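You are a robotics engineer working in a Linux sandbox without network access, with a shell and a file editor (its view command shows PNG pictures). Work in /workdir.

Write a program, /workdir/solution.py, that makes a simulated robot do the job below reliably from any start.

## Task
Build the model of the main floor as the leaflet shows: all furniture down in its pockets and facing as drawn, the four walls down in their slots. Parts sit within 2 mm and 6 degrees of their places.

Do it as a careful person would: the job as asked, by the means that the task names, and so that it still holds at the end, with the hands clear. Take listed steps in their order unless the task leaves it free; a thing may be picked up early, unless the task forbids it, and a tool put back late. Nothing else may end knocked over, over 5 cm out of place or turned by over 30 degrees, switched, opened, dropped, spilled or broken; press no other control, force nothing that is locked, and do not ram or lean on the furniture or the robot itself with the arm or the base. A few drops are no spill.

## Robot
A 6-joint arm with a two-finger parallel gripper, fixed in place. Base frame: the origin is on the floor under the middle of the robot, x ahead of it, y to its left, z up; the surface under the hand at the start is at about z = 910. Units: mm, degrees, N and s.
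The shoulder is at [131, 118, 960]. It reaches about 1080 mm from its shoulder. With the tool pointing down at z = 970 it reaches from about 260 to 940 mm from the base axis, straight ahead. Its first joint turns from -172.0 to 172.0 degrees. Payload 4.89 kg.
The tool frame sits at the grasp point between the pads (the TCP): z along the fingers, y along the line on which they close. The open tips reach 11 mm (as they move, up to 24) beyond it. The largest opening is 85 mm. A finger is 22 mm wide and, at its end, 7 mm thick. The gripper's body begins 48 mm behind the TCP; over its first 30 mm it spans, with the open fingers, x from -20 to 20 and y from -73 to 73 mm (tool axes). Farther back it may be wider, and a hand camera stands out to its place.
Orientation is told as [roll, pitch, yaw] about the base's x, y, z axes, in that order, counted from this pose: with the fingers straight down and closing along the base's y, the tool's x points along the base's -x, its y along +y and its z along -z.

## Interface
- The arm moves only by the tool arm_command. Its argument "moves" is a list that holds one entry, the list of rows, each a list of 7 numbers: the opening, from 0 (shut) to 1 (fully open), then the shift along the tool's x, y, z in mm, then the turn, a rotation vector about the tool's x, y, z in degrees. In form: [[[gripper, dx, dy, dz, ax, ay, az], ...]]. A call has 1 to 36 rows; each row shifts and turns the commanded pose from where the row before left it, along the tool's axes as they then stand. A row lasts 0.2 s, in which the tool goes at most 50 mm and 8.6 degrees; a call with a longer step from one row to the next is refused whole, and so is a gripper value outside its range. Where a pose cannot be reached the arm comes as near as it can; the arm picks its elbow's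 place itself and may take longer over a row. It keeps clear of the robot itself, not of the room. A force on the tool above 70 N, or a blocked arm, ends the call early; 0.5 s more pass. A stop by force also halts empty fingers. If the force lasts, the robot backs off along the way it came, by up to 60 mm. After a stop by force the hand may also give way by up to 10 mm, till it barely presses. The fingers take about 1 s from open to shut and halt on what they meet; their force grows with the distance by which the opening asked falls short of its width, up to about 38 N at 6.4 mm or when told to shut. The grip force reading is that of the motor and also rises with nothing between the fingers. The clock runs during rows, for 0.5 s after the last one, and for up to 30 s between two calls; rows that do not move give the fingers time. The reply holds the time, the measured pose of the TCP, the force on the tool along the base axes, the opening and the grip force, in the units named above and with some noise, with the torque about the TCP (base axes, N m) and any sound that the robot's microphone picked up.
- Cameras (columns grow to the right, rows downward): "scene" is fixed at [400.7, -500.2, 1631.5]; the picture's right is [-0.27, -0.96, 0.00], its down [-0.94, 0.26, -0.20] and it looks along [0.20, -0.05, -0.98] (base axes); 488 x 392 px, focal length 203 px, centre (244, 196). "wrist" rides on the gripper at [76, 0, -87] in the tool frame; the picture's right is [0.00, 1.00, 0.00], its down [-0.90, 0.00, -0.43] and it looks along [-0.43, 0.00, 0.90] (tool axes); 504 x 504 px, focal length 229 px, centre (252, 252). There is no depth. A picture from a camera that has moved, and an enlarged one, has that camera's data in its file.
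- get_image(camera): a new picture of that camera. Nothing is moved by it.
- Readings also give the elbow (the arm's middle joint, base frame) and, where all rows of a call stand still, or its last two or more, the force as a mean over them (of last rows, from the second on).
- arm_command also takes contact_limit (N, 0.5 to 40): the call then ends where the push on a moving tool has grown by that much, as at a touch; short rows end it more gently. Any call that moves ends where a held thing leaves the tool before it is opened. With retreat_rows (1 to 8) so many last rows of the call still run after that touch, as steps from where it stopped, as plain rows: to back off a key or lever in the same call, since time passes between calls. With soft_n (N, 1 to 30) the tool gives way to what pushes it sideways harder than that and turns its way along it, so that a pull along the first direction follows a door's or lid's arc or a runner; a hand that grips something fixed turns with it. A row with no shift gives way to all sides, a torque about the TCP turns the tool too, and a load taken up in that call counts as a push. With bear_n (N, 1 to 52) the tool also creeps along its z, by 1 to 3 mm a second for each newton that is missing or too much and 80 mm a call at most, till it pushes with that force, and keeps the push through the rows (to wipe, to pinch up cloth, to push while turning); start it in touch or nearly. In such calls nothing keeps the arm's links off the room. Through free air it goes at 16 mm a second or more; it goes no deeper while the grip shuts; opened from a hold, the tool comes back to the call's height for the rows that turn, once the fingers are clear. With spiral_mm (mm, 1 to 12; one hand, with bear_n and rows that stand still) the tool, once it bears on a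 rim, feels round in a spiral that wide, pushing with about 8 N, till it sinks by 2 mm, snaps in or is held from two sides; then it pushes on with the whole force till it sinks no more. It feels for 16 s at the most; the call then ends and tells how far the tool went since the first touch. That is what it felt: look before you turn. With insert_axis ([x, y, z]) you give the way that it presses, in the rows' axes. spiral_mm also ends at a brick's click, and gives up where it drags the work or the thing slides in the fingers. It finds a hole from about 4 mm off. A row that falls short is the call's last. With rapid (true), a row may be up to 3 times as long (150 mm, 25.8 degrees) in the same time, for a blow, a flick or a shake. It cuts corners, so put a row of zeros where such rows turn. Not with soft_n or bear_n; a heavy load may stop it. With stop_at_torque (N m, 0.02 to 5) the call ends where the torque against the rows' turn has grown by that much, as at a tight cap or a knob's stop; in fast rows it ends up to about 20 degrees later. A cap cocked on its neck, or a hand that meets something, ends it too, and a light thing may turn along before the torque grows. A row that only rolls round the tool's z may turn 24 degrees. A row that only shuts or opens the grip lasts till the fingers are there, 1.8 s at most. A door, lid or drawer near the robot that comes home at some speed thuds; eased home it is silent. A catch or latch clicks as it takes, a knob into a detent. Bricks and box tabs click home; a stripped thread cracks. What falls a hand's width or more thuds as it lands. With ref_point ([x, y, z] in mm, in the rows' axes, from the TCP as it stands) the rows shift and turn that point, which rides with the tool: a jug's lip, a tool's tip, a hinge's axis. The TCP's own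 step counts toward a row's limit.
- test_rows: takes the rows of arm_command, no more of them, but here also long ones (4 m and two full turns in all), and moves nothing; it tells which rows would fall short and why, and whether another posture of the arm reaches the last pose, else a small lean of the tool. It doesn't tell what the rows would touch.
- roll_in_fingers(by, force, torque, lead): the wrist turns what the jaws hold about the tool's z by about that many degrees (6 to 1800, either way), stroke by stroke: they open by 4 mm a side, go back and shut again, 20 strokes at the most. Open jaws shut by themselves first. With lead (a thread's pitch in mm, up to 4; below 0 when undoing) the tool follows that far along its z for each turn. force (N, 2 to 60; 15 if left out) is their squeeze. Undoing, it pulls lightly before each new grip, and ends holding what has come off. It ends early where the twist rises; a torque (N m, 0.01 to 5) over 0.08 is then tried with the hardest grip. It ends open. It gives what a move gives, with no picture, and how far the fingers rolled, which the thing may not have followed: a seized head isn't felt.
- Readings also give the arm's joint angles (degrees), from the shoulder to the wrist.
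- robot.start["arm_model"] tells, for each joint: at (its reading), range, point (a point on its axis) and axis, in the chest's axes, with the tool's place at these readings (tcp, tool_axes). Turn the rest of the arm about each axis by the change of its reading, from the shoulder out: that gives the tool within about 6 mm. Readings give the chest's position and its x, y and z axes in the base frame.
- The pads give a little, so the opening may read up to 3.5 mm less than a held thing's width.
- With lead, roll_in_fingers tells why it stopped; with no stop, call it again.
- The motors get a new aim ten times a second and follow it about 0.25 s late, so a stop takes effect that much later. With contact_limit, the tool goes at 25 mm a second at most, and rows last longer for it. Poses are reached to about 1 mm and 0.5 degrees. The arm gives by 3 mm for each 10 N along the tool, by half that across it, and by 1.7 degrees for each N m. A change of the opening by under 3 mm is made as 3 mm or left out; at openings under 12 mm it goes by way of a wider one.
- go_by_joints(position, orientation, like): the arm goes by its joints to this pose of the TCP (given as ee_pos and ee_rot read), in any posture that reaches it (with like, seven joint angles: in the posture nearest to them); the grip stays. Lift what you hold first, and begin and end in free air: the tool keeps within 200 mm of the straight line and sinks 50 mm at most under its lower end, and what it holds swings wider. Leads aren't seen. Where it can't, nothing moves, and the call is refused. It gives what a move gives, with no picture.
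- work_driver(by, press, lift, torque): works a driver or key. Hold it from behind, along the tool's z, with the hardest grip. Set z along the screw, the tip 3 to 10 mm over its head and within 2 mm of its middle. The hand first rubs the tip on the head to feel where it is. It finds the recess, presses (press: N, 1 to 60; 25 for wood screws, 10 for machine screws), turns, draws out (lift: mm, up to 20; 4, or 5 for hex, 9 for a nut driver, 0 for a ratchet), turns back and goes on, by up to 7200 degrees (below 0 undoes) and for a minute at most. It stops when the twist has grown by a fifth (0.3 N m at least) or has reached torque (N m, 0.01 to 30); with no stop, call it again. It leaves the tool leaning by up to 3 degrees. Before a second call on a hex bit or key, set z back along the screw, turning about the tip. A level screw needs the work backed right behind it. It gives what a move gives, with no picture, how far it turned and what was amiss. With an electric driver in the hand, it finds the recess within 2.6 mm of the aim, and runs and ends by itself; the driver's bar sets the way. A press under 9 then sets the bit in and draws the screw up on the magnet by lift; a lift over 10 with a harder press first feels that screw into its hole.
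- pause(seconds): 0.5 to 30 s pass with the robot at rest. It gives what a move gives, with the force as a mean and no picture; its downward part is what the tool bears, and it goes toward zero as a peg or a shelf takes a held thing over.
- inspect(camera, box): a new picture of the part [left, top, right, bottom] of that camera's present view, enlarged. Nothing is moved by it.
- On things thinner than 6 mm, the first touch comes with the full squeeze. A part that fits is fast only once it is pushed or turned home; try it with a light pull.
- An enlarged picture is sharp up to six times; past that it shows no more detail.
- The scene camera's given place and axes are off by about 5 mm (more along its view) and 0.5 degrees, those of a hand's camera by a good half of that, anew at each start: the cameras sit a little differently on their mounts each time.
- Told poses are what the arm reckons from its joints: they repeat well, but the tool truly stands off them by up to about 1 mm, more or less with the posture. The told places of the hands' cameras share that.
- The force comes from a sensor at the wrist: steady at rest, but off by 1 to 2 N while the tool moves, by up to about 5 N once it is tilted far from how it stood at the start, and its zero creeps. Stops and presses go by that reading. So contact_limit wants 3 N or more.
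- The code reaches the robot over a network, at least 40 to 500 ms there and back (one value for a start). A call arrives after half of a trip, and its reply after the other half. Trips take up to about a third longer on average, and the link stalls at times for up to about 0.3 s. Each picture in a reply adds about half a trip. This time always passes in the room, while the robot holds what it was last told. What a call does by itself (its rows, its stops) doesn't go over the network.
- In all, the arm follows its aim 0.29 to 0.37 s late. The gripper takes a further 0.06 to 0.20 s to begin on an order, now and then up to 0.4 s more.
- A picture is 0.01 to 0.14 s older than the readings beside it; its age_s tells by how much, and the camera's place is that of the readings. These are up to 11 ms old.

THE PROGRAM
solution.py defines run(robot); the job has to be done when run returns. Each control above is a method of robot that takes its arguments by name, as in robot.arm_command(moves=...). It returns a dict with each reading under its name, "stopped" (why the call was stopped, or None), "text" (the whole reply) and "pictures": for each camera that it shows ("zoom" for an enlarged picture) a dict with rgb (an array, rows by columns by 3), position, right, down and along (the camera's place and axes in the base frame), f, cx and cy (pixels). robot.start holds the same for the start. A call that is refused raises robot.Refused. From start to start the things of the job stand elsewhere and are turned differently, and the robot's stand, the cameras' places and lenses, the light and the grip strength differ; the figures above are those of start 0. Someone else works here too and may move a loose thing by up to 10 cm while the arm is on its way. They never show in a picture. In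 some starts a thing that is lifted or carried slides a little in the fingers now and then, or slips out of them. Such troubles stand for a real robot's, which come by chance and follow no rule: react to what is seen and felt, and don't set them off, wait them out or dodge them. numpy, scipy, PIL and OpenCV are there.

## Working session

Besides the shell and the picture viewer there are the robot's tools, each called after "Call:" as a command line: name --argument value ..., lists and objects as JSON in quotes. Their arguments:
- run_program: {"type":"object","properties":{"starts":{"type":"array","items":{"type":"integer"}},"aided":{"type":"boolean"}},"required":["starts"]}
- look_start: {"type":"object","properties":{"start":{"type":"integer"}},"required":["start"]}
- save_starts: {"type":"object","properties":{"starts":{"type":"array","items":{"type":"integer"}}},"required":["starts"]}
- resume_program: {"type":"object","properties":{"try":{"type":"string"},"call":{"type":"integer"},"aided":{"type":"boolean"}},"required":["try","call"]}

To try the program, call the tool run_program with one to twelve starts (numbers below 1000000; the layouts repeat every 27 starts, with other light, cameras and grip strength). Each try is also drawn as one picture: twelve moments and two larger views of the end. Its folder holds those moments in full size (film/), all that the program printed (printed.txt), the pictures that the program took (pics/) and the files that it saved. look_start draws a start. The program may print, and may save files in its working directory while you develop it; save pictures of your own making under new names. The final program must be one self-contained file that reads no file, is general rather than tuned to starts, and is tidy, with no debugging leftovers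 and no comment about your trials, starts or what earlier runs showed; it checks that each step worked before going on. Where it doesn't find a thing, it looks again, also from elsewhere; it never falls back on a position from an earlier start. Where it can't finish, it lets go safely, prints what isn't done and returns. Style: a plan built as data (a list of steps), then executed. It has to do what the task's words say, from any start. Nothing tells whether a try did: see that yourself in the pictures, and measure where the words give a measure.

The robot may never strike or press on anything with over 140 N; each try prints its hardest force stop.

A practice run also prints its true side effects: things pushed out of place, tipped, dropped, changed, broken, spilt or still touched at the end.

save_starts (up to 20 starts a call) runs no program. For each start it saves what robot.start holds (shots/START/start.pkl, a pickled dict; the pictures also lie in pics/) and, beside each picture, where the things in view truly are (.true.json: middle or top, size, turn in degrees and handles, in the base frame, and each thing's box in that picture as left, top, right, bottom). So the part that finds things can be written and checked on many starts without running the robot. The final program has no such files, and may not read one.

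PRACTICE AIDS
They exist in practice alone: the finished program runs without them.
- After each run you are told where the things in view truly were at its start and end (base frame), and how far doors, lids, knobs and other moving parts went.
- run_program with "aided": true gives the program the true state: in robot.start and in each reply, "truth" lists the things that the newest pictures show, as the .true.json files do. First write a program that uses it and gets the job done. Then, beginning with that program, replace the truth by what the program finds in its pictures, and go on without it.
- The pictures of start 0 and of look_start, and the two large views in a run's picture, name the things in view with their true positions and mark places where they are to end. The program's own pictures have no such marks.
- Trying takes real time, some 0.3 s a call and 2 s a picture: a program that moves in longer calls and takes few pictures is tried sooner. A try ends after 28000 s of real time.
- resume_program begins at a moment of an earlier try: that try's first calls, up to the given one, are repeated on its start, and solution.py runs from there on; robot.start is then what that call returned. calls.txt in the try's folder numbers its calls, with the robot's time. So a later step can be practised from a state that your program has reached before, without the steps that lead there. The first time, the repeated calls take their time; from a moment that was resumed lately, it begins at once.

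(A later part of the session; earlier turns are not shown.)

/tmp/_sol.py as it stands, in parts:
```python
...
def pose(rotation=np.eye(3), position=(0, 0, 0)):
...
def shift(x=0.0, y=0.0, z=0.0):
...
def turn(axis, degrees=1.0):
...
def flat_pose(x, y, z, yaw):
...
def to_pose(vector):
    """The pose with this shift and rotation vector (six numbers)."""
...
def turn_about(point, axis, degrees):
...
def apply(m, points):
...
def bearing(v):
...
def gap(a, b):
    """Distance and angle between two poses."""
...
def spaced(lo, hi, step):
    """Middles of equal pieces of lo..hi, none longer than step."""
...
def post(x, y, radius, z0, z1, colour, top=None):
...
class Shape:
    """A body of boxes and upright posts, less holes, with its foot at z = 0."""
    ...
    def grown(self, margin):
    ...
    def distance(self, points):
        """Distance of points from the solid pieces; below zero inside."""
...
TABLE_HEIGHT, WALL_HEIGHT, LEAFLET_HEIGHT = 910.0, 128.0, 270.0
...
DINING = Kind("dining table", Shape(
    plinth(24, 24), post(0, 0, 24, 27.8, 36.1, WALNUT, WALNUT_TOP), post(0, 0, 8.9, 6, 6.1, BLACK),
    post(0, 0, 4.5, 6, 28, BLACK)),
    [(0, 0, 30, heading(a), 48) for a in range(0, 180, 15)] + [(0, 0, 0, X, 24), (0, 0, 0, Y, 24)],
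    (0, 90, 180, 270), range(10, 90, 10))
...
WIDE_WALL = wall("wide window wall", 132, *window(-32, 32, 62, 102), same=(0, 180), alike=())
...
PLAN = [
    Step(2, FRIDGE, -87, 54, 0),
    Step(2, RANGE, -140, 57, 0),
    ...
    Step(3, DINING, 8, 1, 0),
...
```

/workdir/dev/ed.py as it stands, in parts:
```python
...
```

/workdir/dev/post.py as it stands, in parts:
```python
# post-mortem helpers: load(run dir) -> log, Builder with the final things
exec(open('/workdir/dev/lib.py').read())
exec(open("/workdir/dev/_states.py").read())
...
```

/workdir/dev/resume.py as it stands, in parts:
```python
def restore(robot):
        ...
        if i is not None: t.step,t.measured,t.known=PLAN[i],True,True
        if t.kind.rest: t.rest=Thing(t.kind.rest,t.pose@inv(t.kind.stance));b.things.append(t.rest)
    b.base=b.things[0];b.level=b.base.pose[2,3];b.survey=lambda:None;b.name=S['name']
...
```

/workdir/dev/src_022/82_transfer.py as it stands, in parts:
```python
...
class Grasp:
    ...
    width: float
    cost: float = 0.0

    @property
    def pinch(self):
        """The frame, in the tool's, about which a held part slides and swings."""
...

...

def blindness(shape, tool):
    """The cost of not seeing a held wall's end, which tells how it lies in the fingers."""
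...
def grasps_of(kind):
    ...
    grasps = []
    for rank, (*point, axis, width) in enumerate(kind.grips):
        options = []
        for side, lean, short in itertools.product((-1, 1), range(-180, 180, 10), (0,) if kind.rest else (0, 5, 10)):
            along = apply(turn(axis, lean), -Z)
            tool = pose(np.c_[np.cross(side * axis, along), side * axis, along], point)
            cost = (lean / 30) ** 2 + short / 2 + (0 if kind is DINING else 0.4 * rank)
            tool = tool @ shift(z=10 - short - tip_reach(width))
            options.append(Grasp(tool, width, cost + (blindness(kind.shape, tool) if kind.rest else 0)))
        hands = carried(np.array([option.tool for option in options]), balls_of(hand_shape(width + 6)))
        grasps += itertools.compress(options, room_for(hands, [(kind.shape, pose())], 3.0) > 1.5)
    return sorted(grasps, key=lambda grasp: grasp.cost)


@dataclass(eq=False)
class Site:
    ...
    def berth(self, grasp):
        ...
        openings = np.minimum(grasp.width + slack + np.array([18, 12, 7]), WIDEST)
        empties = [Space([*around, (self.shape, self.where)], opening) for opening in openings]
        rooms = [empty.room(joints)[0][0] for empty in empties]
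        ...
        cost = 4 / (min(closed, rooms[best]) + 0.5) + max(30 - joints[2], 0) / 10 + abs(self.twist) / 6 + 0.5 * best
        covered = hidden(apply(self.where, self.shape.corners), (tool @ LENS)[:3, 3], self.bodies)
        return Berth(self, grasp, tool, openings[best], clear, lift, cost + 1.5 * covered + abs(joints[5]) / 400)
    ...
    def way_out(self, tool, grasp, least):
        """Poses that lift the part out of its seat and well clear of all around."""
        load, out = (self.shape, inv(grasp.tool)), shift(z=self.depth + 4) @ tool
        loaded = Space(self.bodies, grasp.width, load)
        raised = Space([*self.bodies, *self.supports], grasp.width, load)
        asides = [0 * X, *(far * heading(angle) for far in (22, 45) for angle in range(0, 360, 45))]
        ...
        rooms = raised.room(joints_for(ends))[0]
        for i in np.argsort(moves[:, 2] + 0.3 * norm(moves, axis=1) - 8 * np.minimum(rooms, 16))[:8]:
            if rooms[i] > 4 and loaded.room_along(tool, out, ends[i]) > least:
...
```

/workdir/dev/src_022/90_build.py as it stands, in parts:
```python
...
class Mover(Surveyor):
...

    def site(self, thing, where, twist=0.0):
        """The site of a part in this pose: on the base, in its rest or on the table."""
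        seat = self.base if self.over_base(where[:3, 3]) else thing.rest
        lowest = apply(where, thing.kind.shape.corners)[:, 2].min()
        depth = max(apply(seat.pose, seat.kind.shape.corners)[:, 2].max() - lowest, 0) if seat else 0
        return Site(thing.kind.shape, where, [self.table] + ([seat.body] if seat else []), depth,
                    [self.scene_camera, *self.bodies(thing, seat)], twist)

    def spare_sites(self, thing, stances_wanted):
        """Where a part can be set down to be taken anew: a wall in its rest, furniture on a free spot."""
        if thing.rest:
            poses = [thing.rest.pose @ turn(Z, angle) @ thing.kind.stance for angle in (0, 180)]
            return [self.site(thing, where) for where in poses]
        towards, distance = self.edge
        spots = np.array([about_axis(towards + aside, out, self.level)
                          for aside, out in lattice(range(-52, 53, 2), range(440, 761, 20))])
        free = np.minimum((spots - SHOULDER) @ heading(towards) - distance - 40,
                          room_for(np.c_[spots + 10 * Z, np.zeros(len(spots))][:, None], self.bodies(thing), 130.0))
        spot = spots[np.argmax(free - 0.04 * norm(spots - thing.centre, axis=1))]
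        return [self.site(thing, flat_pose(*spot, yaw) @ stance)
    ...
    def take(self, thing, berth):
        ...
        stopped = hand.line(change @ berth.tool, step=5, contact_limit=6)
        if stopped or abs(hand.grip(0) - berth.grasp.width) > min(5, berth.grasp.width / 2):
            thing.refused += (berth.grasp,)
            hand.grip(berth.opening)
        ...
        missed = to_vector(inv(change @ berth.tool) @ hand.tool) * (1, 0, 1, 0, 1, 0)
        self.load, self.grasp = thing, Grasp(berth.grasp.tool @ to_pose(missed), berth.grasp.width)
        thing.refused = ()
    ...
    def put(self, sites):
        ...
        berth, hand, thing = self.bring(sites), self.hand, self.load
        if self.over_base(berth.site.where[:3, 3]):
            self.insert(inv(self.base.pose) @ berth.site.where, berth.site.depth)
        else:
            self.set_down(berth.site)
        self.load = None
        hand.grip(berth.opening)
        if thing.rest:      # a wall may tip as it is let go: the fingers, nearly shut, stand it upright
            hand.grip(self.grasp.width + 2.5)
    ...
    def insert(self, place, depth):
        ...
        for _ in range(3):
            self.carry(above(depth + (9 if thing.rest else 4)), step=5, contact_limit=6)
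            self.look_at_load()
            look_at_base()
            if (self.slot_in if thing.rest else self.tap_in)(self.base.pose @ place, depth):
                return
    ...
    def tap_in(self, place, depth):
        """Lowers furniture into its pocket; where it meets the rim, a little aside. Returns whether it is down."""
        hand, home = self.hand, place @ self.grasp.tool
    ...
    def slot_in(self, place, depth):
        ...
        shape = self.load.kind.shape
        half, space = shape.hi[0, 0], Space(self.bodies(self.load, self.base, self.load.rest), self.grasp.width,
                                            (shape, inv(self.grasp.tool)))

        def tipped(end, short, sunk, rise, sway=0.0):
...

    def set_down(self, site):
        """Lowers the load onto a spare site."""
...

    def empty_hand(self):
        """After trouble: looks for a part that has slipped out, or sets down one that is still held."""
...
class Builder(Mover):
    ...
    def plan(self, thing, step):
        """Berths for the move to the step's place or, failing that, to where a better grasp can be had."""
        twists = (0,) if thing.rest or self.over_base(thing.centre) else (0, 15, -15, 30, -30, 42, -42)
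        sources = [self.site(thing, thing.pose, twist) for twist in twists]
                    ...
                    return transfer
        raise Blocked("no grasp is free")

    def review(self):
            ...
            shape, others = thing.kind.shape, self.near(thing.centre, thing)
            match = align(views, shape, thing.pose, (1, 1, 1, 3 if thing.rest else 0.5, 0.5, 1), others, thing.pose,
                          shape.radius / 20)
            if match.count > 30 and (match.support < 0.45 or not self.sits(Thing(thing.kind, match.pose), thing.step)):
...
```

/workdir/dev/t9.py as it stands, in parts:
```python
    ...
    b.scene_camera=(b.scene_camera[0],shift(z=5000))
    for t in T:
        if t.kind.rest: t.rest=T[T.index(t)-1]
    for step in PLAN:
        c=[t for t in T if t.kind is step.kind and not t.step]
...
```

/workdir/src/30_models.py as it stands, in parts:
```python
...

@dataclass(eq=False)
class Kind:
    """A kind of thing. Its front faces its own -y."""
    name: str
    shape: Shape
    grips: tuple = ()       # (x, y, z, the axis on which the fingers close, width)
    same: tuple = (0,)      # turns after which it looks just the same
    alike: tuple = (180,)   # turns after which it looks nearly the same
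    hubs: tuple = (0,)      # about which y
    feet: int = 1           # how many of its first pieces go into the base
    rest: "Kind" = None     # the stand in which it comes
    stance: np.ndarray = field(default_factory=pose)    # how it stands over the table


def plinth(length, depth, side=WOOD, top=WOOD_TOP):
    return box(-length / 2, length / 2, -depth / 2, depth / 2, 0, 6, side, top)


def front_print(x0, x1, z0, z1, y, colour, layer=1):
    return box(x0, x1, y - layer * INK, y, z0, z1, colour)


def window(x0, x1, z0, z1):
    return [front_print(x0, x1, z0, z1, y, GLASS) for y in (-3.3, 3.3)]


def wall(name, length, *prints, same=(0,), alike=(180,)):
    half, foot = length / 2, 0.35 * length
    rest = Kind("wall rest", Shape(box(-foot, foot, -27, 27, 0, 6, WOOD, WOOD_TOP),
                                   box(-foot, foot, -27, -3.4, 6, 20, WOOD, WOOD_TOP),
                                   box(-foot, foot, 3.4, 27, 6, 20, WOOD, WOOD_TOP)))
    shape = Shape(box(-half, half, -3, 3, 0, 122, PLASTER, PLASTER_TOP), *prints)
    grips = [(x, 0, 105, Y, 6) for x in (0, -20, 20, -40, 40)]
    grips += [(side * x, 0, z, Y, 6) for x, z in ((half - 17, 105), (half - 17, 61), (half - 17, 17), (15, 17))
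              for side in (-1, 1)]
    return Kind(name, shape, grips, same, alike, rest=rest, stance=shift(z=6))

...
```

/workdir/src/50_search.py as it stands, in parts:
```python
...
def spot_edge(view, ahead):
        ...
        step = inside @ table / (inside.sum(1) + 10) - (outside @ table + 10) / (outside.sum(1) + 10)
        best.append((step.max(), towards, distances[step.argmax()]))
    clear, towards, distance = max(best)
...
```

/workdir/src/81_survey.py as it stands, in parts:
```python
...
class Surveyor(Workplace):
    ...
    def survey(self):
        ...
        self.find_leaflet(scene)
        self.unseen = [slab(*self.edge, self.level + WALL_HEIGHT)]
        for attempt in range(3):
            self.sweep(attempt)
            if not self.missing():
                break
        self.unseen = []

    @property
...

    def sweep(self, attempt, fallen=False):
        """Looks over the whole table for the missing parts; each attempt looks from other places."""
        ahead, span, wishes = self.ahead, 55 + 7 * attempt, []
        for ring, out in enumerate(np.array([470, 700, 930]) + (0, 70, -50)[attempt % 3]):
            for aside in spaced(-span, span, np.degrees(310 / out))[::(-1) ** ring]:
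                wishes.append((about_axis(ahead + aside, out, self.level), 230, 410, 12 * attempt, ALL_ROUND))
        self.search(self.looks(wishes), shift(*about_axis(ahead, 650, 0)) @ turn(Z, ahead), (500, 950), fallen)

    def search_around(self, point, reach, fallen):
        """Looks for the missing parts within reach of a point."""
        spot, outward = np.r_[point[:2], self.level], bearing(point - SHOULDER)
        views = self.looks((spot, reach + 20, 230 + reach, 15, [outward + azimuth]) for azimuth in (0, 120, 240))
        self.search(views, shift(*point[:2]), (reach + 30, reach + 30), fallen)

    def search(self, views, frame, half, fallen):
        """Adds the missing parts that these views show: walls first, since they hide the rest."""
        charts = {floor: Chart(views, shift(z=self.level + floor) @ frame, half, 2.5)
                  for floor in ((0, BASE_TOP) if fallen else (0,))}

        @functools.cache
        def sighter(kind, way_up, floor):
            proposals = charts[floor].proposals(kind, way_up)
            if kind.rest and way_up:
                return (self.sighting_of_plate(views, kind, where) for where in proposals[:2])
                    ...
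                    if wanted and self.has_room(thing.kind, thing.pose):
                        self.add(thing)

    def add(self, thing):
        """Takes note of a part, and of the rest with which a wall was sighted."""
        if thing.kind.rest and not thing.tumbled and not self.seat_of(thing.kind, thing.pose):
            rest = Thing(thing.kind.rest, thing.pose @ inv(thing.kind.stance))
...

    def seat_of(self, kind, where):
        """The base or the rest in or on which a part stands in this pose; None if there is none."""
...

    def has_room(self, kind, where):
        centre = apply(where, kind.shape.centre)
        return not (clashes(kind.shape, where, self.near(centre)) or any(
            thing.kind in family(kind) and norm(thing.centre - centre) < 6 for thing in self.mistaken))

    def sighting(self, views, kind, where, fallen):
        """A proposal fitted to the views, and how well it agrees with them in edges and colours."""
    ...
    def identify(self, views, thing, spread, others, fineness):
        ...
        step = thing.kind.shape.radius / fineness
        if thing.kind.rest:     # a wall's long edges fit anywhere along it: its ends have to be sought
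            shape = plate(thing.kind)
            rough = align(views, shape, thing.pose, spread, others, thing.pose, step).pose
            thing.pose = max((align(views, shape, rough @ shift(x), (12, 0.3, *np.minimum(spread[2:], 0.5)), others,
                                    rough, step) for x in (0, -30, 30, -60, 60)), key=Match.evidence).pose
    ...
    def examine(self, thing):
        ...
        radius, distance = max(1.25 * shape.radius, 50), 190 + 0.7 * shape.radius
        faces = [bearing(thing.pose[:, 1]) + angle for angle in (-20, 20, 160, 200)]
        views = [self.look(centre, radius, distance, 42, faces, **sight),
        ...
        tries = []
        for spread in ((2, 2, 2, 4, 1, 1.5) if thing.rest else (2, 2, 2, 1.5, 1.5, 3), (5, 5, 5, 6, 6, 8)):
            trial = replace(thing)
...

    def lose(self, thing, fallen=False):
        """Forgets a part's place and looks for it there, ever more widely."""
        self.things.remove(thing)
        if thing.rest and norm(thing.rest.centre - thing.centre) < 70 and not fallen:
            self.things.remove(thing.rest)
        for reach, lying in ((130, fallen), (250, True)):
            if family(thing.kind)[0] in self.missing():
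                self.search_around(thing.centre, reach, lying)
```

View /workdir/view/m.png

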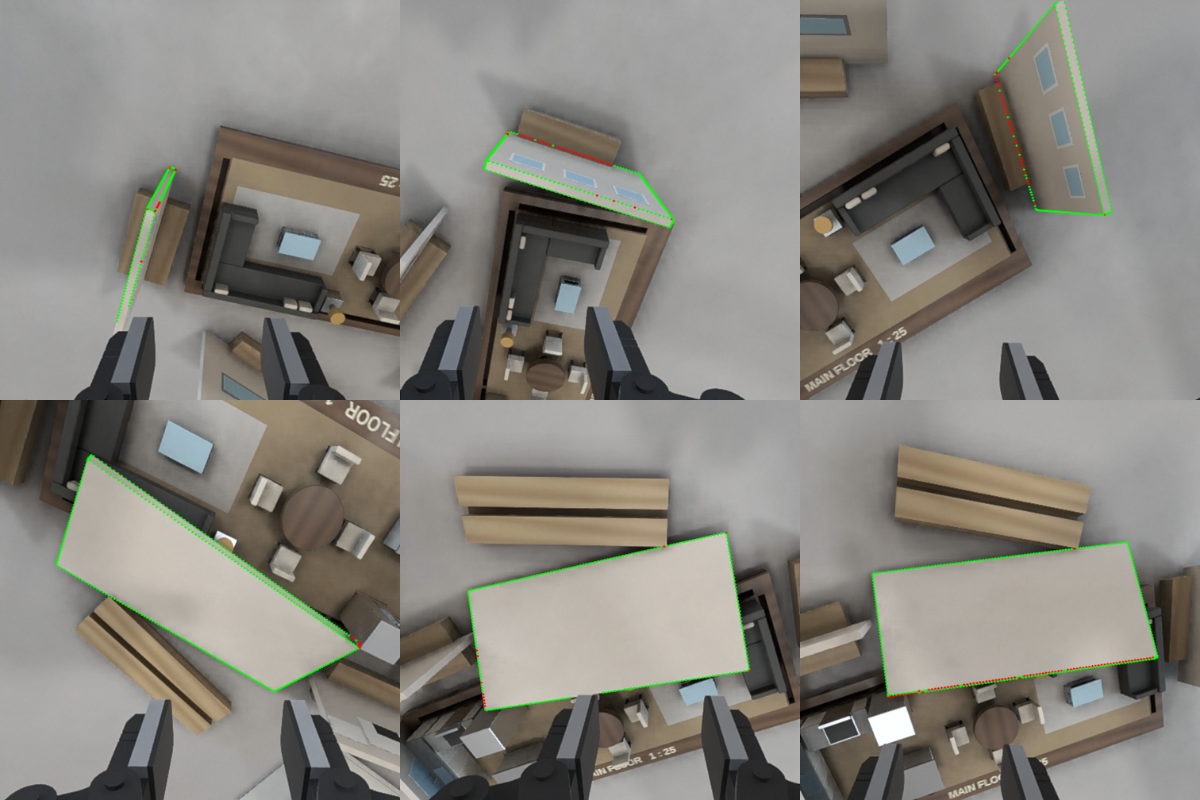

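```bash
cd /workdir && python3 - <<'E'
import sys;sys.path.insert(0,'/workdir/dev')
from ed import sub,between
# ---- survey
sub('81','''        self.unseen = [slab(*self.edge, self.level + WALL_HEIGHT)]
        for attempt in range(3):
            self.sweep(attempt)
            if not self.missing():
                break
        self.unseen = []
''','''        for attempt in range(3):
            self.sweep(attempt)
            if not self.missing():
                break
''')
between('81','    def sweep(self','    def search(self','''    def sweep(self, attempt, fallen=False):
        """Looks over the whole table for the missing parts; three attempts in a row look from different places."""
        span, further, slant = ((55, 0, 0), (62, 70, 12), (69, -50, 24))[attempt % 3]
        ahead, wishes = self.ahead, []
        for ring, out in enumerate(np.array([470, 700, 930]) + further):
            for aside in spaced(-span, span, np.degrees(310 / out))[::(-1) ** ring]:
                wishes.append((about_axis(ahead + aside, out, self.level), 230, 410, slant, ALL_ROUND))
        self.search(self.high_looks(wishes), shift(*about_axis(ahead, 650, 0)) @ turn(Z, ahead), (500, 950), fallen)

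    def search_around(self, point, reach, fallen):
        """Looks for the missing parts within reach of a point."""
        spot, outward = np.r_[point[:2], self.level], bearing(point - SHOULDER)
        views = self.high_looks((spot, reach + 20, 230 + reach, 15, [outward + azimuth]) for azimuth in (0, 120, 240))
        self.search(views, shift(*point[:2]), (reach + 30, reach + 30), fallen)

    def high_looks(self, wishes):
        """Views for which the arm stays above all that may stand on the table unseen."""
        self.unseen = [slab(*self.edge, self.level + WALL_HEIGHT)]
        views = self.looks(wishes)
        self.unseen = []
        return views

''')
sub('81','''                        self.add(thing)

''','''                        self.add(thing)
            if fallen and WIDE_WALL in kinds:
                self.track_rests(views, self.rests())

''')
sub('81','''    def seat_of(self''','''    def track_rests(self, views, rests):
        """Corrects the poses of rests, which a wall may have nudged, and forgets those that are gone."""
        for rest in rests:
            shape, others = rest.kind.shape, self.near(rest.centre, rest)
            seen_in = best_views(views, shape, rest.pose, others, 3)
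            first, *more = (align(seen_in, shape, rest.pose @ shift(y=y), (wide, wide, 0.3, 0, 0, wide), others, step=3)
                            for y, wide in ((0, 1.5), (0, 8), (-20, 8), (20, 8)))
            match = max([first, *more], key=lambda match: match.evidence() + 10 * (match is first))
            if match.support > 0.45 and match.count > 40:
                rest.pose = match.pose
            elif first.support < 0.25 and first.count > 150 and not self.load:
                self.things.remove(rest)

    def seat_of(self''')
sub('81','''        centre = apply(where, kind.shape.centre)
        return not (clashes(kind.shape, where, self.near(centre)) or any(
            thing.kind in family(kind) and norm(thing.centre - centre) < 6 for thing in self.mistaken))
''','''        centre = apply(where, kind.shape.centre)
        firm = self.near(centre, *(self.rests() if kind.rest else ()))
        return not (clashes(kind.shape, where, firm, 2.5 if kind.rest else 3) or any(
            thing.kind in family(kind) and norm(thing.centre - centre) < 6 for thing in self.mistaken))
''')
sub('81','''for angle in (-20, 20, 160, 200)]''','''for angle in (160, 200, -20, 20)[:2 if thing.tumbled else 4]]''')
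sub('81','if thing.rest else (2, 2, 2, 1.5','if thing.kind.rest else (2, 2, 2, 1.5')
between('81','    def lose(self',None,'''    def lose(self, thing, fallen=False):
        """Forgets a part's place and looks for it there, ever more widely."""
        self.things.remove(thing)
        before = set(self.things)
        for reach, lying in ((160 if thing.kind.rest else 130, fallen), (250, True)):
            if family(thing.kind)[0] in self.missing():
                self.search_around(thing.centre, reach, lying)
        for wall_found in (found for found in self.things if found.tumbled and found not in before):
            flips = (wall_found.pose @ turn_about(plate(wall_found.kind).centre, axis, 180) for axis in (0 * X, X, Y, Z))
            wall_found.pose = min(flips, key=lambda where: gap(where, thing.pose)[1])
''')
sub('81',"clashes(kind.shape, where, firm, 2.5 if kind.rest else 3)","clashes(kind.shape, where, firm)")
# ---- transfer
sub('82','''    cost: float = 0.0

''','''    cost: float = 0.0
    bite: float = 20.0  # how much of the pads' length lies on a wall

''')
sub('82','''def blindness(shape''','''def by_the_top(tool):
    """Whether a wall is held about the middle of its top, for this pose of the tool in the wall's frame."""
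    x, _, z = apply(tool, 15 * Z)
    return abs(x) < 55 and z > 85 and tool[2, 2] < -0.45


def blindness(shape''')
between('82','    for rank, (*point','        hands = ','''    for rank, (*point, axis, width) in enumerate(kind.grips):
        options = []
        for side, lean, short in itertools.product((-1, 1), range(-180, 180, 10), (0, 8, 15) if kind.rest else (0, 5, 10)):
            along = apply(turn(axis, lean), -Z)
            tool = pose(np.c_[np.cross(side * axis, along), side * axis, along], point)
            tool = tool @ shift(z=10 - short - tip_reach(width))
            cost = (lean / 30) ** 2 + short / 2 + (0 if kind is DINING else 0.4 * min(rank, 8))
            if kind.rest:
                pads = apply(tool, np.outer(tip_reach(width) - np.arange(40), Z))
                bite = (plate(kind).distance(pads) < 0).sum()
                options += [Grasp(tool, width, cost + blindness(kind.shape, tool), bite)] * int(bite > 10)
            else:
                options.append(Grasp(tool, width, cost))
''')
between('82','@dataclass(eq=False)\nclass Site','        empties = ','''@dataclass(eq=False)
class Site:
    """A pose of a part, the bodies that carry it there, the height up to which they reach, and the bodies around."""
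    kind: Kind
    where: np.ndarray
    supports: list
    rim: float
    bodies: list
    twist: float = 0.0      # by which the closing fingers are to turn the part

    def depth(self, where):
        return max(self.rim - apply(where, self.kind.shape.corners)[:, 2].min(), 0)

    def squared(self, grasp):
        """The part's pose once the fingers have turned it, and how much wider they must open for that.

        Furniture swivels on the table. A wall is scooped up by its raised edge, with the hand steeper than it lies.
        """
        tool, slope = self.where @ grasp.tool, np.tan(np.radians(abs(self.twist)))
        if self.kind.rest:
            pivot, axis = tip_reach(grasp.width) - grasp.bite / 2, tool[:3, 0] * np.sign(tool[2, 1])
            return turn_about(apply(tool, pivot * Z), axis, self.twist) @ self.where, slope * grasp.bite
        return turn_about(apply(tool, grasp.pinch[:3, 3]), Z, self.twist) @ self.where, slope * (22 + grasp.width / 3)

    def berth(self, grasp):
        """The free ways to and from this site for a grasp; None if there are none."""
        turned, slack = self.squared(grasp)
        tool, around = turned @ grasp.tool, [*self.bodies, *self.supports]
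        if tool[2, 2] > -0.3 or abs(tool[2, 1]) > 0.35 and not self.kind.rest:
            return None
        joints = joints_for(tool)
        closed = Space(around, grasp.width).room(joints)[0][0] if within_range(joints) else 0
        if closed < 0.8:
            return None
        openings = np.minimum(grasp.width + slack + np.array([18, 12, 7]), WIDEST)
''')
sub('82','(self.shape, self.where)','(self.kind.shape, self.where)')
sub('82','apply(self.where, self.shape.corners)','apply(self.where, self.kind.shape.corners)',2)
sub('82','''        load, out = (self.shape, inv(grasp.tool)), shift(z=self.depth + 4) @ tool
        loaded = Space(self.bodies, grasp.width, load)
''','''        load, out = (self.kind.shape, inv(grasp.tool)), shift(z=self.depth(tool @ inv(grasp.tool)) + 4) @ tool
        loaded = Space(self.bodies, grasp.width, load)
        least = min(least, loaded.room_along(tool) - 0.5)
''')
sub('82','''        for i in np.argsort(moves''','''        for i in np.argsort(moves''')
# ---- build
between('90','    def site(self','        towards, distance','''    def site(self, thing, where, twist=0.0):
        """The site of a part in this pose: on the base, in a rest, on the table or, for a wall, leaning on things."""
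        seat, balls = self.seat_of(thing.kind, where), carried(where[None], balls_of(thing.kind.shape))
        under = [seat] if seat else []
        if thing.kind.rest and not seat:
            under = [other for other in self.things if other is not thing and room_for(balls, [other.body])[0] < 12]
        rim = max((apply(other.pose, other.kind.shape.corners)[:, 2].max() for other in under), default=self.level)
        return Site(thing.kind, where, [self.table, *(other.body for other in under)], rim,
                    [self.scene_camera, *self.bodies(thing, *under)], twist)

    def spare_sites(self, thing, stances_wanted):
        """Where a part can be set down to be taken anew: a wall in an empty rest, furniture on a free spot."""
        if thing.kind.rest:
            taken = [self.seat_of(other.kind, other.pose) for other in self.things if other is not thing]
            empty = sorted(set(self.rests()) - set(taken), key=lambda rest: norm(rest.centre - thing.centre))
            poses = (rest.pose @ turn(Z, angle) @ stance
                     for rest in empty for stance in stances_wanted for angle in (0, 180))
            return [self.site(thing, where) for where in poses if self.has_room(thing.kind, where, thing)]
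''')
sub('81','''    def has_room(self, kind, where):
        centre = apply(where, kind.shape.centre)
        firm = self.near(centre, *(self.rests() if kind.rest else ()))
        return not (clashes(kind.shape, where, firm) or any(
            thing.kind in family(kind) and norm(thing.centre - centre) < 6 for thing in self.mistaken))
''','''    def has_room(self, kind, where):
        centre = apply(where, kind.shape.centre)
        firm = self.near(centre, *(self.rests() if kind.rest else ()))
        return not (clashes(kind.shape, where, firm) or any(
            thing.kind in family(kind) and norm(thing.centre - centre) < 6 for thing in self.mistaken))
''')
sub('90','''            poses = (rest.pose @ turn(Z, angle) @ stance
                     for rest in empty for stance in stances_wanted for angle in (0, 180))
            return [self.site(thing, where) for where in poses if self.has_room(thing.kind, where, thing)]
''','''            poses = (rest.pose @ turn(Z, angle) @ stance
                     for rest in empty for stance in stances_wanted for angle in (0, 180))
            return [self.site(thing, where) for where in poses
                    if not clashes(thing.kind.shape, where, self.bodies(thing), 1)]
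''')
sub('90','''        if stopped or abs(hand.grip(0) - berth.grasp.width) > min(5, berth.grasp.width / 2):
''','''        width = berth.grasp.width
        widest = berth.opening - 4 if thing.kind.rest and berth.site.twist else width + min(5, width / 2)
        if stopped or not max(width - 5, width / 2) < hand.grip(0) < widest:
''')
sub('90','Grasp(berth.grasp.tool @ to_pose(missed), berth.grasp.width)','Grasp(berth.grasp.tool @ to_pose(missed), width)')
sub('90','''        if thing.rest:
            corner, middle''','''        if thing.kind.rest:
            if not by_the_top(self.grasp.tool):
                return
            corner, middle''')
sub('90','''        if self.over_base(berth.site.where[:3, 3]):
            self.insert(inv(self.base.pose) @ berth.site.where, berth.site.depth)
        else:
            self.set_down(berth.site)
''','''        where, depth = berth.site.where, berth.site.depth(berth.site.where)
        seat = self.seat_of(thing.kind, where)
        if seat is self.base:
            self.insert(inv(seat.pose) @ where, depth)
        elif seat:
            self.stand_in(seat, inv(seat.pose) @ where, depth)
        else:
            self.carry(shift(z=9) @ where @ self.grasp.tool, step=5, contact_limit=6)
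            self.carry(shift(z=-6) @ where @ self.grasp.tool, step=2, contact_limit=4)
''')
sub('90','if thing.rest:      # a wall','if thing.kind.rest:     # a wall')
sub('90','(9 if thing.rest else 4)','(9 if thing.kind.rest else 4)')
sub('90','self.slot_in if thing.rest else','self.slot_in if thing.kind.rest else')
sub('90','''        half, space = shape.hi[0, 0], Space(self.bodies(self.load, self.base, self.load.rest), self.grasp.width,
                                            (shape, inv(self.grasp.tool)))
''','''        half = shape.hi[0, 0]
        space = Space(self.bodies(self.load, self.base), self.grasp.width, (shape, inv(self.grasp.tool)))
''')
between('90','    def set_down(self','    def empty_hand','''    def stand_in(self, rest, stance, depth):
        """Stands a wall in a rest. It first touches the rest's top, which tells where its lower edge is."""
        hand, view = self.hand, self.hand.picture(rest.centre, rest.kind.shape.radius + 30)
        view.hand.append((Shape(*self.load.kind.shape.grown(1)), self.load.pose))
        self.track_rests([view], [rest])
        tipped = rest.pose @ turn(Y, 3) @ stance
        beside = shift(*(12 * rest.pose[:3, 1])) @ tipped @ self.grasp.tool
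        self.carry(shift(z=depth + 22) @ beside, step=5, contact_limit=6)
        self.carry(shift(z=-10) @ beside, step=2, contact_limit=4)
        if not self.tap_in(shift(z=(hand.tool - beside)[2, 3] - depth) @ tipped, depth):
            raise Trouble("it did not go into a rest")

''')
sub('90','''        """Lowers furniture into its pocket; where''','''        """Lowers the load into its hole; where''')
between('90','        twists = (0,) if thing.rest','        raise Blocked','''        kind, upright = thing.kind, thing.pose[2, 2] > 0.7
        if kind.rest:
            twists = (0,) if abs(thing.pose[2, 1]) < 0.5 else (0, 15, 25, 35, 42)
        else:
            twists = (0,) if self.over_base(thing.centre) else (0, 15, -15, 30, -30, 42, -42)
        sources = [self.site(thing, thing.pose, twist) for twist in twists]
        goals = [self.site(thing, place) for place in self.places(step)]
        grasps = [grasp for grasp in grasps_of(kind) if grasp not in thing.refused]
        precise = [grasp for grasp in grasps if not kind.rest or by_the_top(grasp.tool)]
        if kind is step.kind and any(goal.berth(grasp) for grasp in precise for goal in goals):
            standing, *others = stances(kind)
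            options = [(precise, sources, goals, 30) if kind.rest else (precise, sources[:1], goals, 8),
                       (grasps, sources, self.spare_sites(thing, [standing]), 60)]
            if not upright:
                options += [(grasps, sources, self.spare_sites(thing, [s for s in others if (s[2, 2] > -0.3) == half]), 60)
                            for half in (True, False)]
            for option in options:
                if transfer := best_transfer(*option):
                    return transfer
''')
sub('90','3 if thing.rest else 0.5, 0.5, 1), others, thing.pose,\n                          shape','3 if thing.kind.rest else 0.5, 0.5, 1), others,\n                          thing.pose, shape')
sub('/workdir/dev/resume.py',"if t.kind.rest: t.rest=Thing(t.kind.rest,t.pose@inv(t.kind.stance));b.things.append(t.rest)","if t.kind.rest: b.things.append(Thing(t.kind.rest,t.pose@inv(t.kind.stance)))")
sub('/workdir/dev/t9.py',"""    for t in T:
        if t.kind.rest: t.rest=T[T.index(t)-1]
""","")
E
cat > dev/w4.py <<'E'
# plans for the fallen walls found by w2
exec(open('/workdir/dev/post.py').read())
def describe(b,a,z):
    seat=b.seat_of(a.site.kind,z.site.where)
    return 'at(%d,%d) lean%.0f bite%d tw%d open%.0f elev%.0f cost %.1f+%.1f+%.1f -> %s up%.0f'%(*apply(a.grasp.tool,15*Z)[[0,2]],np.degrees(np.arccos(-a.grasp.tool[2,2])),a.grasp.bite,a.site.twist,a.opening,np.degrees(np.arcsin(-a.tool[2,2])),a.grasp.cost,a.cost,z.cost,seat.kind.name if seat else 'table',z.site.where[2,2])
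def chain(b,t,step,n=4):
    out=[]
    for k in range(n):
        t0=time.time()
        try: a,z=b.plan(t,step)
        except Blocked: return out+['BLOCKED %.0fs'%(time.time()-t0)]
        out.append(describe(b,a,z)+' %.0fs'%(time.time()-t0));t.pose=z.site.where
        if b.seat_of(t.kind,t.pose) is b.base: return out
    return out+['LOOP']
def scene(S):
    K=KINDS;T=[]
    for n,w,i in S['things']:
        T.append(Thing(K[n],np.array(w),step=None if i is None else PLAN[i]))
        if T[-1].kind.rest: T.append(Thing(T[-1].kind.rest,T[-1].pose@inv(T[-1].kind.stance)))
    cam=dict(right=X,down=Y,along=Z,position=S['scene'],f=S['focal']);b=builder(dict(wrist=cam,scene=cam),T);b.edge=S['edge'];return b
if __name__=='__main__' and len(sys.argv)>1:
  for d,name,kn,w in pickle.load(open(f'/workdir/dev/{sys.argv[1]}.pkl','rb')):
    b=scene([s for s in STATES if d.endswith(s['name'][3:])][0]);t=[t for t in b.things if t.kind.name==name][0];t.pose=w
    print(d,name,t.centre.round(),'tilt %.0f'%np.degrees(np.arccos(w[2,2])));print('   '+'\n   '.join(chain(b,t,[x for x in PLAN if x.kind is t.kind][0])),flush=True)
E
export OMP_NUM_THREADS=1; (python3 dev/w2.py wa 023_start29 024_start4 | grep -c -- '->'; python3 dev/w4.py wa) > /tmp/a.txt 2>&1 & python3 dev/w4.py wb; wait; cat /tmp/a.txt
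```

```text
025_start15 wide window wall [597. 181. 930.] tilt 89
   BLOCKED 28s
026_start35 wide window wall [787.  83. 914.] tilt 90
   BLOCKED 22s
026_start35 three window wall [ 598. -273.  915.] tilt 90
   BLOCKED 27s
026_start35 cupboard wall [ 797. -178.  972.] tilt 0
   at(0,104) lean0 bite27 tw0 open24 elev90 cost 0.0+0.6+0.6 -> base up1 1s
8
023_start29 wide window wall [650. 167. 965.] tilt 59
   at(-20,104) lean0 bite27 tw25 open37 elev56 cost 0.4+5.5+0.5 -> base up1 2s
023_start29 three window wall [ 654. -299.  942.] tilt 62
   at(49,104) lean0 bite27 tw0 open13 elev28 cost 2.4+2.6+0.6 -> base up1 2s
023_start29 cupboard wall [830. 103. 978.] tilt 6
   at(0,104) lean0 bite27 tw0 open24 elev84 cost 0.0+0.8+0.7 -> base up1 1s
023_start29 mirror wall [ 785. -132.  934.] tilt 90
   BLOCKED 13s
024_start4 wide window wall [ 816. -136.  965.] tilt 30
   at(0,104) lean0 bite27 tw0 open24 elev60 cost 0.0+0.5+0.5 -> base up1 0s
024_start4 three window wall [ 494. -476.  978.] tilt 0
   at(0,104) lean0 bite27 tw0 open24 elev90 cost 0.0+0.5+0.5 -> base up1 0s
024_start4 cupboard wall [ 861. -265.  977.] tilt 0
   at(0,104) lean10 bite28 tw0 open24 elev80 cost 0.1+0.7+0.7 -> base up1 1s
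024_start4 mirror wall [ 695. -384.  950.] tilt 62
   at(42,119) lean10 bite13 tw0 open13 elev29 cost 9.2+2.6+0.7 -> base up1 2s
```

```bash
cd /workdir && cat > dev/w5.py <<'E'
import sys;A=sys.argv[1:];sys.argv=sys.argv[:1]
exec(open('/workdir/dev/w4.py').read())
for f,i in (('wa',3),('wb',0)):
    d,name,kn,w=pickle.load(open(f'/workdir/dev/{f}.pkl','rb'))[i]
    b=scene([s for s in STATES if d.endswith(s['name'][3:])][0]);t=[t for t in b.things if t.kind.name==name][0];t.pose=w
    print(d,name,len(grasps_of(t.kind)));print((apply(w,plate(t.kind).corners)-(0,0,b.level))[[0,1,4,5]].round().tolist());R=[]
    for tw in (15,25,30,35,42):
        s=b.site(t,w,tw)
        for g in grasps_of(t.kind):
            turned,slack=s.squared(g);tool=turned@g.tool;j=joints_for(tool)
            if tool[2,2]>-.3 or not within_range(j): continue
            around=[*s.bodies,*s.supports];op=g.width+slack+7
            a=Space(around,op).room(j)[0][0];c=Space([t.body],op).room(j)[0][0]
            R.append((min(a,c),a,c,tw,g.bite,op,*apply(g.tool,15*Z)[[0,2]],np.degrees(np.arctan2(g.tool[0,2],-g.tool[2,2])),bool(s.berth(g)) if min(a,c)>.8 else 0))
    R.sort(reverse=True);print(np.array(R[:8]).round(1))
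E
OMP_NUM_THREADS=1 python3 dev/w5.py
```

```text
023_start29 mirror wall 1140
[[729.0, -263.0, 20.0], [851.0, -259.0, 19.0], [720.0, -6.0, 21.0], [842.0, -1.0, 20.0]]
[[   1.2    2.4    1.2   42.    13.    24.7 -126.2  102.5  100.     0. ]
 [   1.2    2.4    1.2   42.    13.    24.7 -126.2  102.5  100.     0. ]
 [   0.6    0.6    1.4   35.    13.    22.1 -126.2  102.5  100.     0. ]
 [  -1.9   -1.9    1.3   42.    20.    31.  -119.3  103.7  100.     0. ]
 [  -1.9   -1.9    1.3   42.    20.    31.  -119.3  103.7  100.     0. ]
 [  -2.2   -2.2    0.8   42.    18.    29.2  123.1   95.7 -130.     0. ]
 [  -2.2   -2.2    1.2   42.    14.    25.6  125.6   56.1 -110.     0. ]
 [  -2.4   -2.4    1.6   35.    20.    27.  -119.3  103.7  100.     0. ]]
025_start15 wide window wall 1482
[[532.0, 240.0, -1.0], [534.0, 118.0, 1.0], [660.0, 243.0, 29.0], [663.0, 121.0, 31.0]]
[[  -1.5   -1.5   -0.7   42.    22.    32.8   58.3   49.9 -140.     0. ]
 [  -1.5   -1.5   -0.7   42.    22.    32.8   58.3   49.9 -140.     0. ]
 [  -2.    -2.     0.8   42.    18.    29.2   60.1   51.7 -130.     0. ]
 [  -2.    -2.     0.8   42.    18.    29.2   60.1   51.7 -130.     0. ]
 [  -2.7   -2.7    1.2   42.    13.    24.7   12.5    2.8  170.     0. ]
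 [  -2.7   -2.7    1.2   42.    13.    24.7   12.5    2.8  170.     0. ]
 [  -3.    -3.     0.8   35.    18.    25.6   60.1   51.7 -130.     0. ]
 [  -3.    -3.     0.8   35.    18.    25.6   60.1   51.7 -130.     0. ]]
```

```bash
cd /workdir && cat > dev/w5.py <<'E'
import sys;A=sys.argv[1:];sys.argv=sys.argv[:1]
exec(open('/workdir/dev/w4.py').read())
for f,i in (('wa',3),('wb',0)):
    d,name,kn,w=pickle.load(open(f'/workdir/dev/{f}.pkl','rb'))[i]
    b=scene([s for s in STATES if d.endswith(s['name'][3:])][0]);t=[t for t in b.things if t.kind.name==name][0];t.pose=w
    for tw in (35,):
        s=b.site(t,w,tw)
        for g in grasps_of(t.kind):
            lean=round(np.degrees(np.arctan2(g.tool[0,2],-g.tool[2,2])));p=apply(g.tool,15*Z)[[0,2]].round()
            if lean%90 or g.bite>14 or abs(p[0]) in (20,40): continue
            turned,slack=s.squared(g);tool=turned@g.tool;j=joints_for(tool);op=g.width+slack+7
            hb=carried(tool[None],balls_of(hand_shape(round(op)),1.))
            print(p,lean,j.round(),within_range(j),'table %.1f'%room_for(hb,[b.table])[0],[(o.kind.name,round(float(r),1)) for o in b.things if (r:=room_for(hb,[o.body])[0])<2])
E
OMP_NUM_THREADS=1 python3 dev/w5.py
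```

```text
[-112.  119.] 0 [ -21.   nan   nan   nan  109. -104.] False table 0.9 [('mirror wall', 1.2), ('wall rest', -8.3)]
[112. 119.] 0 [-8. nan nan nan 99. 84.] False table 1.5 [('leaflet', -1.0), ('mirror wall', 1.2)]
[  0. 119.] 0 [-15.  nan  nan  nan 104.  80.] False table 1.2 [('mirror wall', 1.2), ('wall rest', -14.2)]
[  0. 119.] 0 [ -15.   nan   nan   nan  104. -100.] False table 1.2 [('mirror wall', 1.2), ('wall rest', -14.2)]
[-112.  119.] 0 [-21.  nan  nan  nan 109.  76.] False table 0.9 [('mirror wall', 1.2), ('wall rest', -8.3)]
[112. 119.] 0 [ -8.  nan  nan  nan  99. -96.] False table 1.5 [('leaflet', -1.0), ('mirror wall', 1.2)]
[-126.  105.] 90 [-39.  nan  nan  nan  52. 123.] False table 1.1 [('mirror wall', 1.2)]
[126. 105.] -90 [   5.   48.   66.  108.  145. -174.] False table 2.1 [('mirror wall', 1.2), ('cupboard wall', -15.8), ('wall rest', -13.4)]
[-126.   61.] 90 [-41.  74.   5.  34.  53. 121.] False table 1.3 [('mirror wall', 1.2), ('three window wall', -13.9)]
[126.  61.] -90 [   6.   42.   76.  113.  145. -174.] False table 2.3 [('mirror wall', 1.2), ('cupboard wall', -12.6), ('wall rest', -1.5)]
[-126.   17.] 90 [-43.  60.  33.  47.  55. 120.] True table 1.6 [('base', -6.4), ('mirror wall', 1.2), ('three window wall', -15.2)]
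[126.  17.] -90 [   6.   37.   85.  116.  145. -174.] False table 2.6 [('base', -8.8), ('fridge', -1.6), ('range', -6.7), ('mirror wall', 1.2), ('cupboard wall', -15.4)]
[-126.  105.] 90 [-39.  nan  nan  nan  52. -57.] False table 1.1 [('mirror wall', 1.2), ('three window wall', -9.5)]
[126. 105.] -90 [  5.  48.  66. 108. 145.   6.] True table 2.1 [('mirror wall', 1.2), ('cupboard wall', -15.8), ('wall rest', -13.4)]
[-126.   61.] 90 [-41.  74.   5.  34.  53. -59.] False table 1.3 [('mirror wall', 1.2), ('three window wall', -13.9)]
[126.  61.] -90 [  6.  42.  76. 113. 145.   6.] True table 2.3 [('mirror wall', 1.2), ('cupboard wall', -15.5), ('wall rest', -1.5)]
[-126.   17.] 90 [-43.  60.  33.  47.  55. -60.] True table 1.6 [('base', -6.4), ('mirror wall', 1.2), ('three window wall', -15.2)]
[126.  17.] -90 [  6.  37.  85. 116. 145.   6.] True table 2.6 [('base', -8.8), ('fridge', -1.6), ('range', -6.7), ('mirror wall', 1.2)]
[-112.    3.] 180 [ -44.   29.  115.  188.   54. -120.] True table 2.2 [('base', -14.5), ('sofa', -20.7), ('mirror wall', 1.2)]
[112.   3.] 180 [-21.  25. 125. 202.  71.  76.] True table 2.9 [('base', -13.9), ('dining table', -8.0), ('chair', -12.0), ('mirror wall', 1.2)]
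[-15.   3.] 180 [ -35.   26.  121.  196.   60. -113.] True table 2.5 [('base', -14.2), ('sofa', -13.7), ('coffee table', -9.5), ('mirror wall', 1.2)]
[15.  3.] 180 [-32.  26. 123. 198.  63.  69.] True table 2.6 [('base', -14.1), ('chair', -6.0), ('lamp table', -9.6), ('sofa', -9.5), ('mirror wall', 1.2)]
[-112.    3.] 180 [-44.  29. 115. 188.  54.  60.] True table 2.2 [('base', -14.5), ('sofa', -20.7), ('mirror wall', 1.2)]
[112.   3.] 180 [ -21.   25.  125.  202.   71. -104.] True table 2.9 [('base', -13.9), ('dining table', -8.0), ('chair', -12.0), ('mirror wall', 1.2)]
[-15.   3.] 180 [-35.  26. 121. 196.  60.  67.] True table 2.5 [('base', -14.2), ('sofa', -13.7), ('coffee table', -9.5), ('mirror wall', 1.2)]
[15.  3.] 180 [ -32.   26.  123.  198.   63. -111.] True table 2.6 [('base', -14.1), ('chair', -6.0), ('lamp table', -9.6), ('sofa', -9.5), ('mirror wall', 1.2)]
[  0. 119.] 0 [-25.  14. 116. 108.  38. 136.] True table -3.9 [('base', -6.6), ('wide window wall', 1.2)]
[  0. 119.] 0 [-25.  14. 116. 108.  38. -44.] True table -3.9 [('base', -6.6), ('wide window wall', 1.2)]
[-49. 119.] 0 [-27.  10. 123. 108.  39. -48.] True table -15.0 [('wide window wall', 1.2)]
[ 49. 119.] 0 [-22.  19. 108. 107.  37. 140.] True table 7.3 [('base', -10.8), ('island', -11.8), ('wide window wall', 1.2)]
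[-49. 119.] 0 [-27.  10. 123. 108.  39. 132.] True table -15.0 [('wide window wall', 1.2)]
[ 49. 119.] 0 [-22.  19. 108. 107.  37. -40.] True table 7.3 [('base', -10.8), ('island', -11.8), ('wide window wall', 1.2)]
[ 63. 105.] -90 [ 1. 46. 51. 55. 91. 90.] True table 15.0 [('base', -5.0), ('range', -9.0), ('sink counter', -13.0), ('wide window wall', 1.2)]
[63. 61.] -90 [ 4. 48. 48. 54. 89. 93.] True table 14.4 [('base', -5.3), ('sink counter', -4.6), ('wide window wall', 1.2)]
[-63. 105.] 90 [ -0.  34. 152. 254.  89. -91.] False table -30.3 [('wide window wall', 1.2)]
[ 63. 105.] -90 [  1.  46.  51.  55.  91. -90.] True table 15.0 [('base', -5.0), ('range', -9.0), ('sink counter', -13.0), ('wide window wall', 1.2)]
[-63.  61.] 90 [ 10.  34. 148. 250.  98. -88.] False table -31.0 [('wide window wall', 1.2)]
[63. 61.] -90 [  4.  48.  48.  54.  89. -87.] True table 14.4 [('base', -5.3), ('sink counter', -4.6), ('wide window wall', 1.2)]
[63. 17.] -90 [  7.  50.  44.  53.  87. -85.] True table 13.7 [('wide window wall', 1.2), ('wall rest', -6.3)]
[-63. 105.] 90 [ -0.  34. 152. 254.  89.  89.] False table -30.3 [('wide window wall', 1.2)]
[-63.  61.] 90 [ 10.  34. 148. 250.  98.  92.] False table -31.0 [('wide window wall', 1.2)]
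[-63.  17.] 90 [ 18.  34. 144. 245. 106. -84.] False table -31.6 [('wide window wall', 1.2)]
[-63.  17.] 90 [ 18.  34. 144. 245. 106.  96.] False table -31.6 [('wide window wall', 1.2)]
[63. 17.] -90 [ 7. 50. 44. 53. 87. 95.] True table 13.7 [('wide window wall', 1.2), ('wall rest', -6.3)]
[-15.   3.] 180 [  31.   32.   90.   92.  141. -129.] True table -10.9 [('wide window wall', 1.2)]
[15.  3.] 180 [ 30.  34.  85.  91. 142.  49.] True table -4.1 [('wide window wall', 1.2), ('wall rest', -4.6)]
[-49.   3.] 180 [ 33.  30.  94.  93. 141.  53.] True table -18.6 [('wide window wall', 1.2)]
[-49.   3.] 180 [  33.   30.   94.   93.  141. -127.] True table -18.6 [('wide window wall', 1.2)]
[49.  3.] 180 [ 29.  37.  80.  90. 143.  47.] True table 3.7 [('wide window wall', 1.2), ('wall rest', -8.2)]
[49.  3.] 180 [  29.   37.   80.   90.  143. -133.] True table 3.7 [('wide window wall', 1.2), ('wall rest', -8.2)]
[-15.   3.] 180 [ 31.  32.  90.  92. 141.  51.] True table -10.9 [('wide window wall', 1.2)]
[15.  3.] 180 [  30.   34.   85.   91.  142. -131.] True table -4.1 [('wide window wall', 1.2), ('wall rest', -4.6)]
```

```bash
cd /workdir && cat > dev/w6.py <<'E'
import sys;A=sys.argv[1:];sys.argv=sys.argv[:1]
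exec(open('/workdir/dev/w4.py').read())
for name in A:
    k=[x.kind for x in PLAN if x.kind.name.startswith(name)][0];step=[x for x in PLAN if x.kind is k][0]
    for u,st in enumerate(stances(k)):
        if not u: continue
        res=[];t0=time.time()
        for x,y,yaw in ((450,400,20),(700,-600,130),(850,380,250)):
            b=scene(STATES[4]);b.things=[t for t in b.things if not t.step or PLAN.index(t.step)<PLAN.index(step)]
            t=Thing(k,flat_pose(x,y,b.level,yaw)@st);b.things.append(t);c=chain(b,t,step,5)
            res.append(c[-1][:4] if c[-1][0] in 'BL' else 'ok');res[-1]+=str(len(c))
        print(name,u,st[2,:3].round(2),res,'%.0fs'%(time.time()-t0),flush=True)
E
export OMP_NUM_THREADS=1; timeout 560 python3 dev/w6.py chair lamp coffee dining range > /tmp/a.txt 2>&1 & timeout 560 python3 dev/w6.py fridge sink island sofa; wait; cat /tmp/a.txt
```

```text
fridge 1 [1. 0. 0.] ['ok1', 'ok3', 'ok2'] 5s
fridge 2 [0. 1. 0.] ['ok1', 'ok2', 'ok1'] 3s
fridge 3 [-1.  0.  0.] ['ok1', 'ok1', 'ok1'] 1s
fridge 4 [ 0. -1.  0.] ['ok1', 'ok1', 'ok2'] 5s
fridge 5 [-0.  0. -1.] ['ok2', 'ok3', 'ok3'] 18s
sink 1 [ 0.    0.4  -0.92] ['BLOC1', 'BLOC1', 'BLOC1'] 2s
sink 2 [0. 1. 0.] ['BLOC1', 'BLOC1', 'BLOC1'] 2s
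sink 3 [1. 0. 0.] ['ok1', 'ok3', 'ok2'] 15s
sink 4 [ 0. -1.  0.] ['BLOC1', 'BLOC1', 'BLOC1'] 2s
sink 5 [-1.  0.  0.] ['ok1', 'ok2', 'ok1'] 3s
island 1 [ 0. -1.  0.] ['ok1', 'ok1', 'ok2'] 3s
island 2 [ 0.    0.75 -0.66] ['ok2', 'ok3', 'ok3'] 14s
island 3 [1. 0. 0.] ['ok1', 'BLOC1', 'BLOC1'] 1s
island 4 [-0.  0. -1.] ['ok2', 'ok3', 'ok2'] 10s
island 5 [ 0.    1.   -0.04] ['ok2', 'ok2', 'ok2'] 7s
island 6 [-1.  0.  0.] ['ok1', 'ok1', 'ok2'] 3s
sofa 1 [ 0.    0.01 -1.  ] ['ok2', 'ok3', 'ok2'] 67s
sofa 2 [ 0.54  0.84 -0.  ] ['BLOC1', 'BLOC1', 'BLOC1'] 2s
sofa 3 [ 0. -1.  0.] ['ok1', 'ok1', 'ok3'] 20s
sofa 4 [-1.  0.  0.] ['ok1', 'ok1', 'ok1'] 5s
sofa 5 [1. 0. 0.] ['ok1', 'LOOP6', 'ok2'] 27s
chair 1 [ 0.    0.73 -0.68] ['ok3', 'ok3', 'ok3'] 11s
chair 2 [0. 1. 0.] ['ok2', 'ok2', 'ok2'] 5s
chair 3 [ 0. -1.  0.] ['ok2', 'ok2', 'ok3'] 8s
chair 4 [1. 0. 0.] ['ok2', 'ok3', 'ok3'] 9s
chair 5 [-1.  0.  0.] ['ok2', 'ok2', 'ok2'] 5s
lamp 1 [1. 0. 0.] ['ok2', 'ok3', 'ok3'] 13s
lamp 2 [-0.  0. -1.] ['ok3', 'LOOP6', 'LOOP6'] 117s
coffee 1 [0. 1. 0.] ['ok2', 'ok2', 'ok2'] 12s
coffee 2 [1. 0. 0.] ['ok1', 'ok3', 'ok2'] 12s
coffee 3 [-0.  0. -1.] ['LOOP6', 'LOOP6', 'LOOP6'] 100s
dining 1 [0.66 0.71 0.25] ['ok1', 'ok1', 'ok1'] 1s
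dining 2 [0.   0.92 0.4 ] ['ok1', 'ok1', 'ok1'] 2s
dining 3 [-0.92 -0.4  -0.  ] ['ok1', 'ok1', 'ok1'] 2s
dining 4 [ 0.08  1.   -0.  ] ['ok1', 'ok1', 'ok1'] 1s
dining 5 [-0.  0. -1.] ['ok2', 'ok3', 'ok4'] 89s
range 1 [ 0.    0.39 -0.92] ['ok3', 'ok3', 'LOOP6'] 22s
range 2 [ 0. -1.  0.] ['ok2', 'ok2', 'ok3'] 8s
range 3 [1. 0. 0.] ['ok2', 'ok3', 'ok3'] 20s
range 4 [-1.  0.  0.] ['ok2', 'ok1', 'ok2'] 5s
range 5 [0. 1. 0.] ['ok2', 'ok2', 'ok2'] 5s
```

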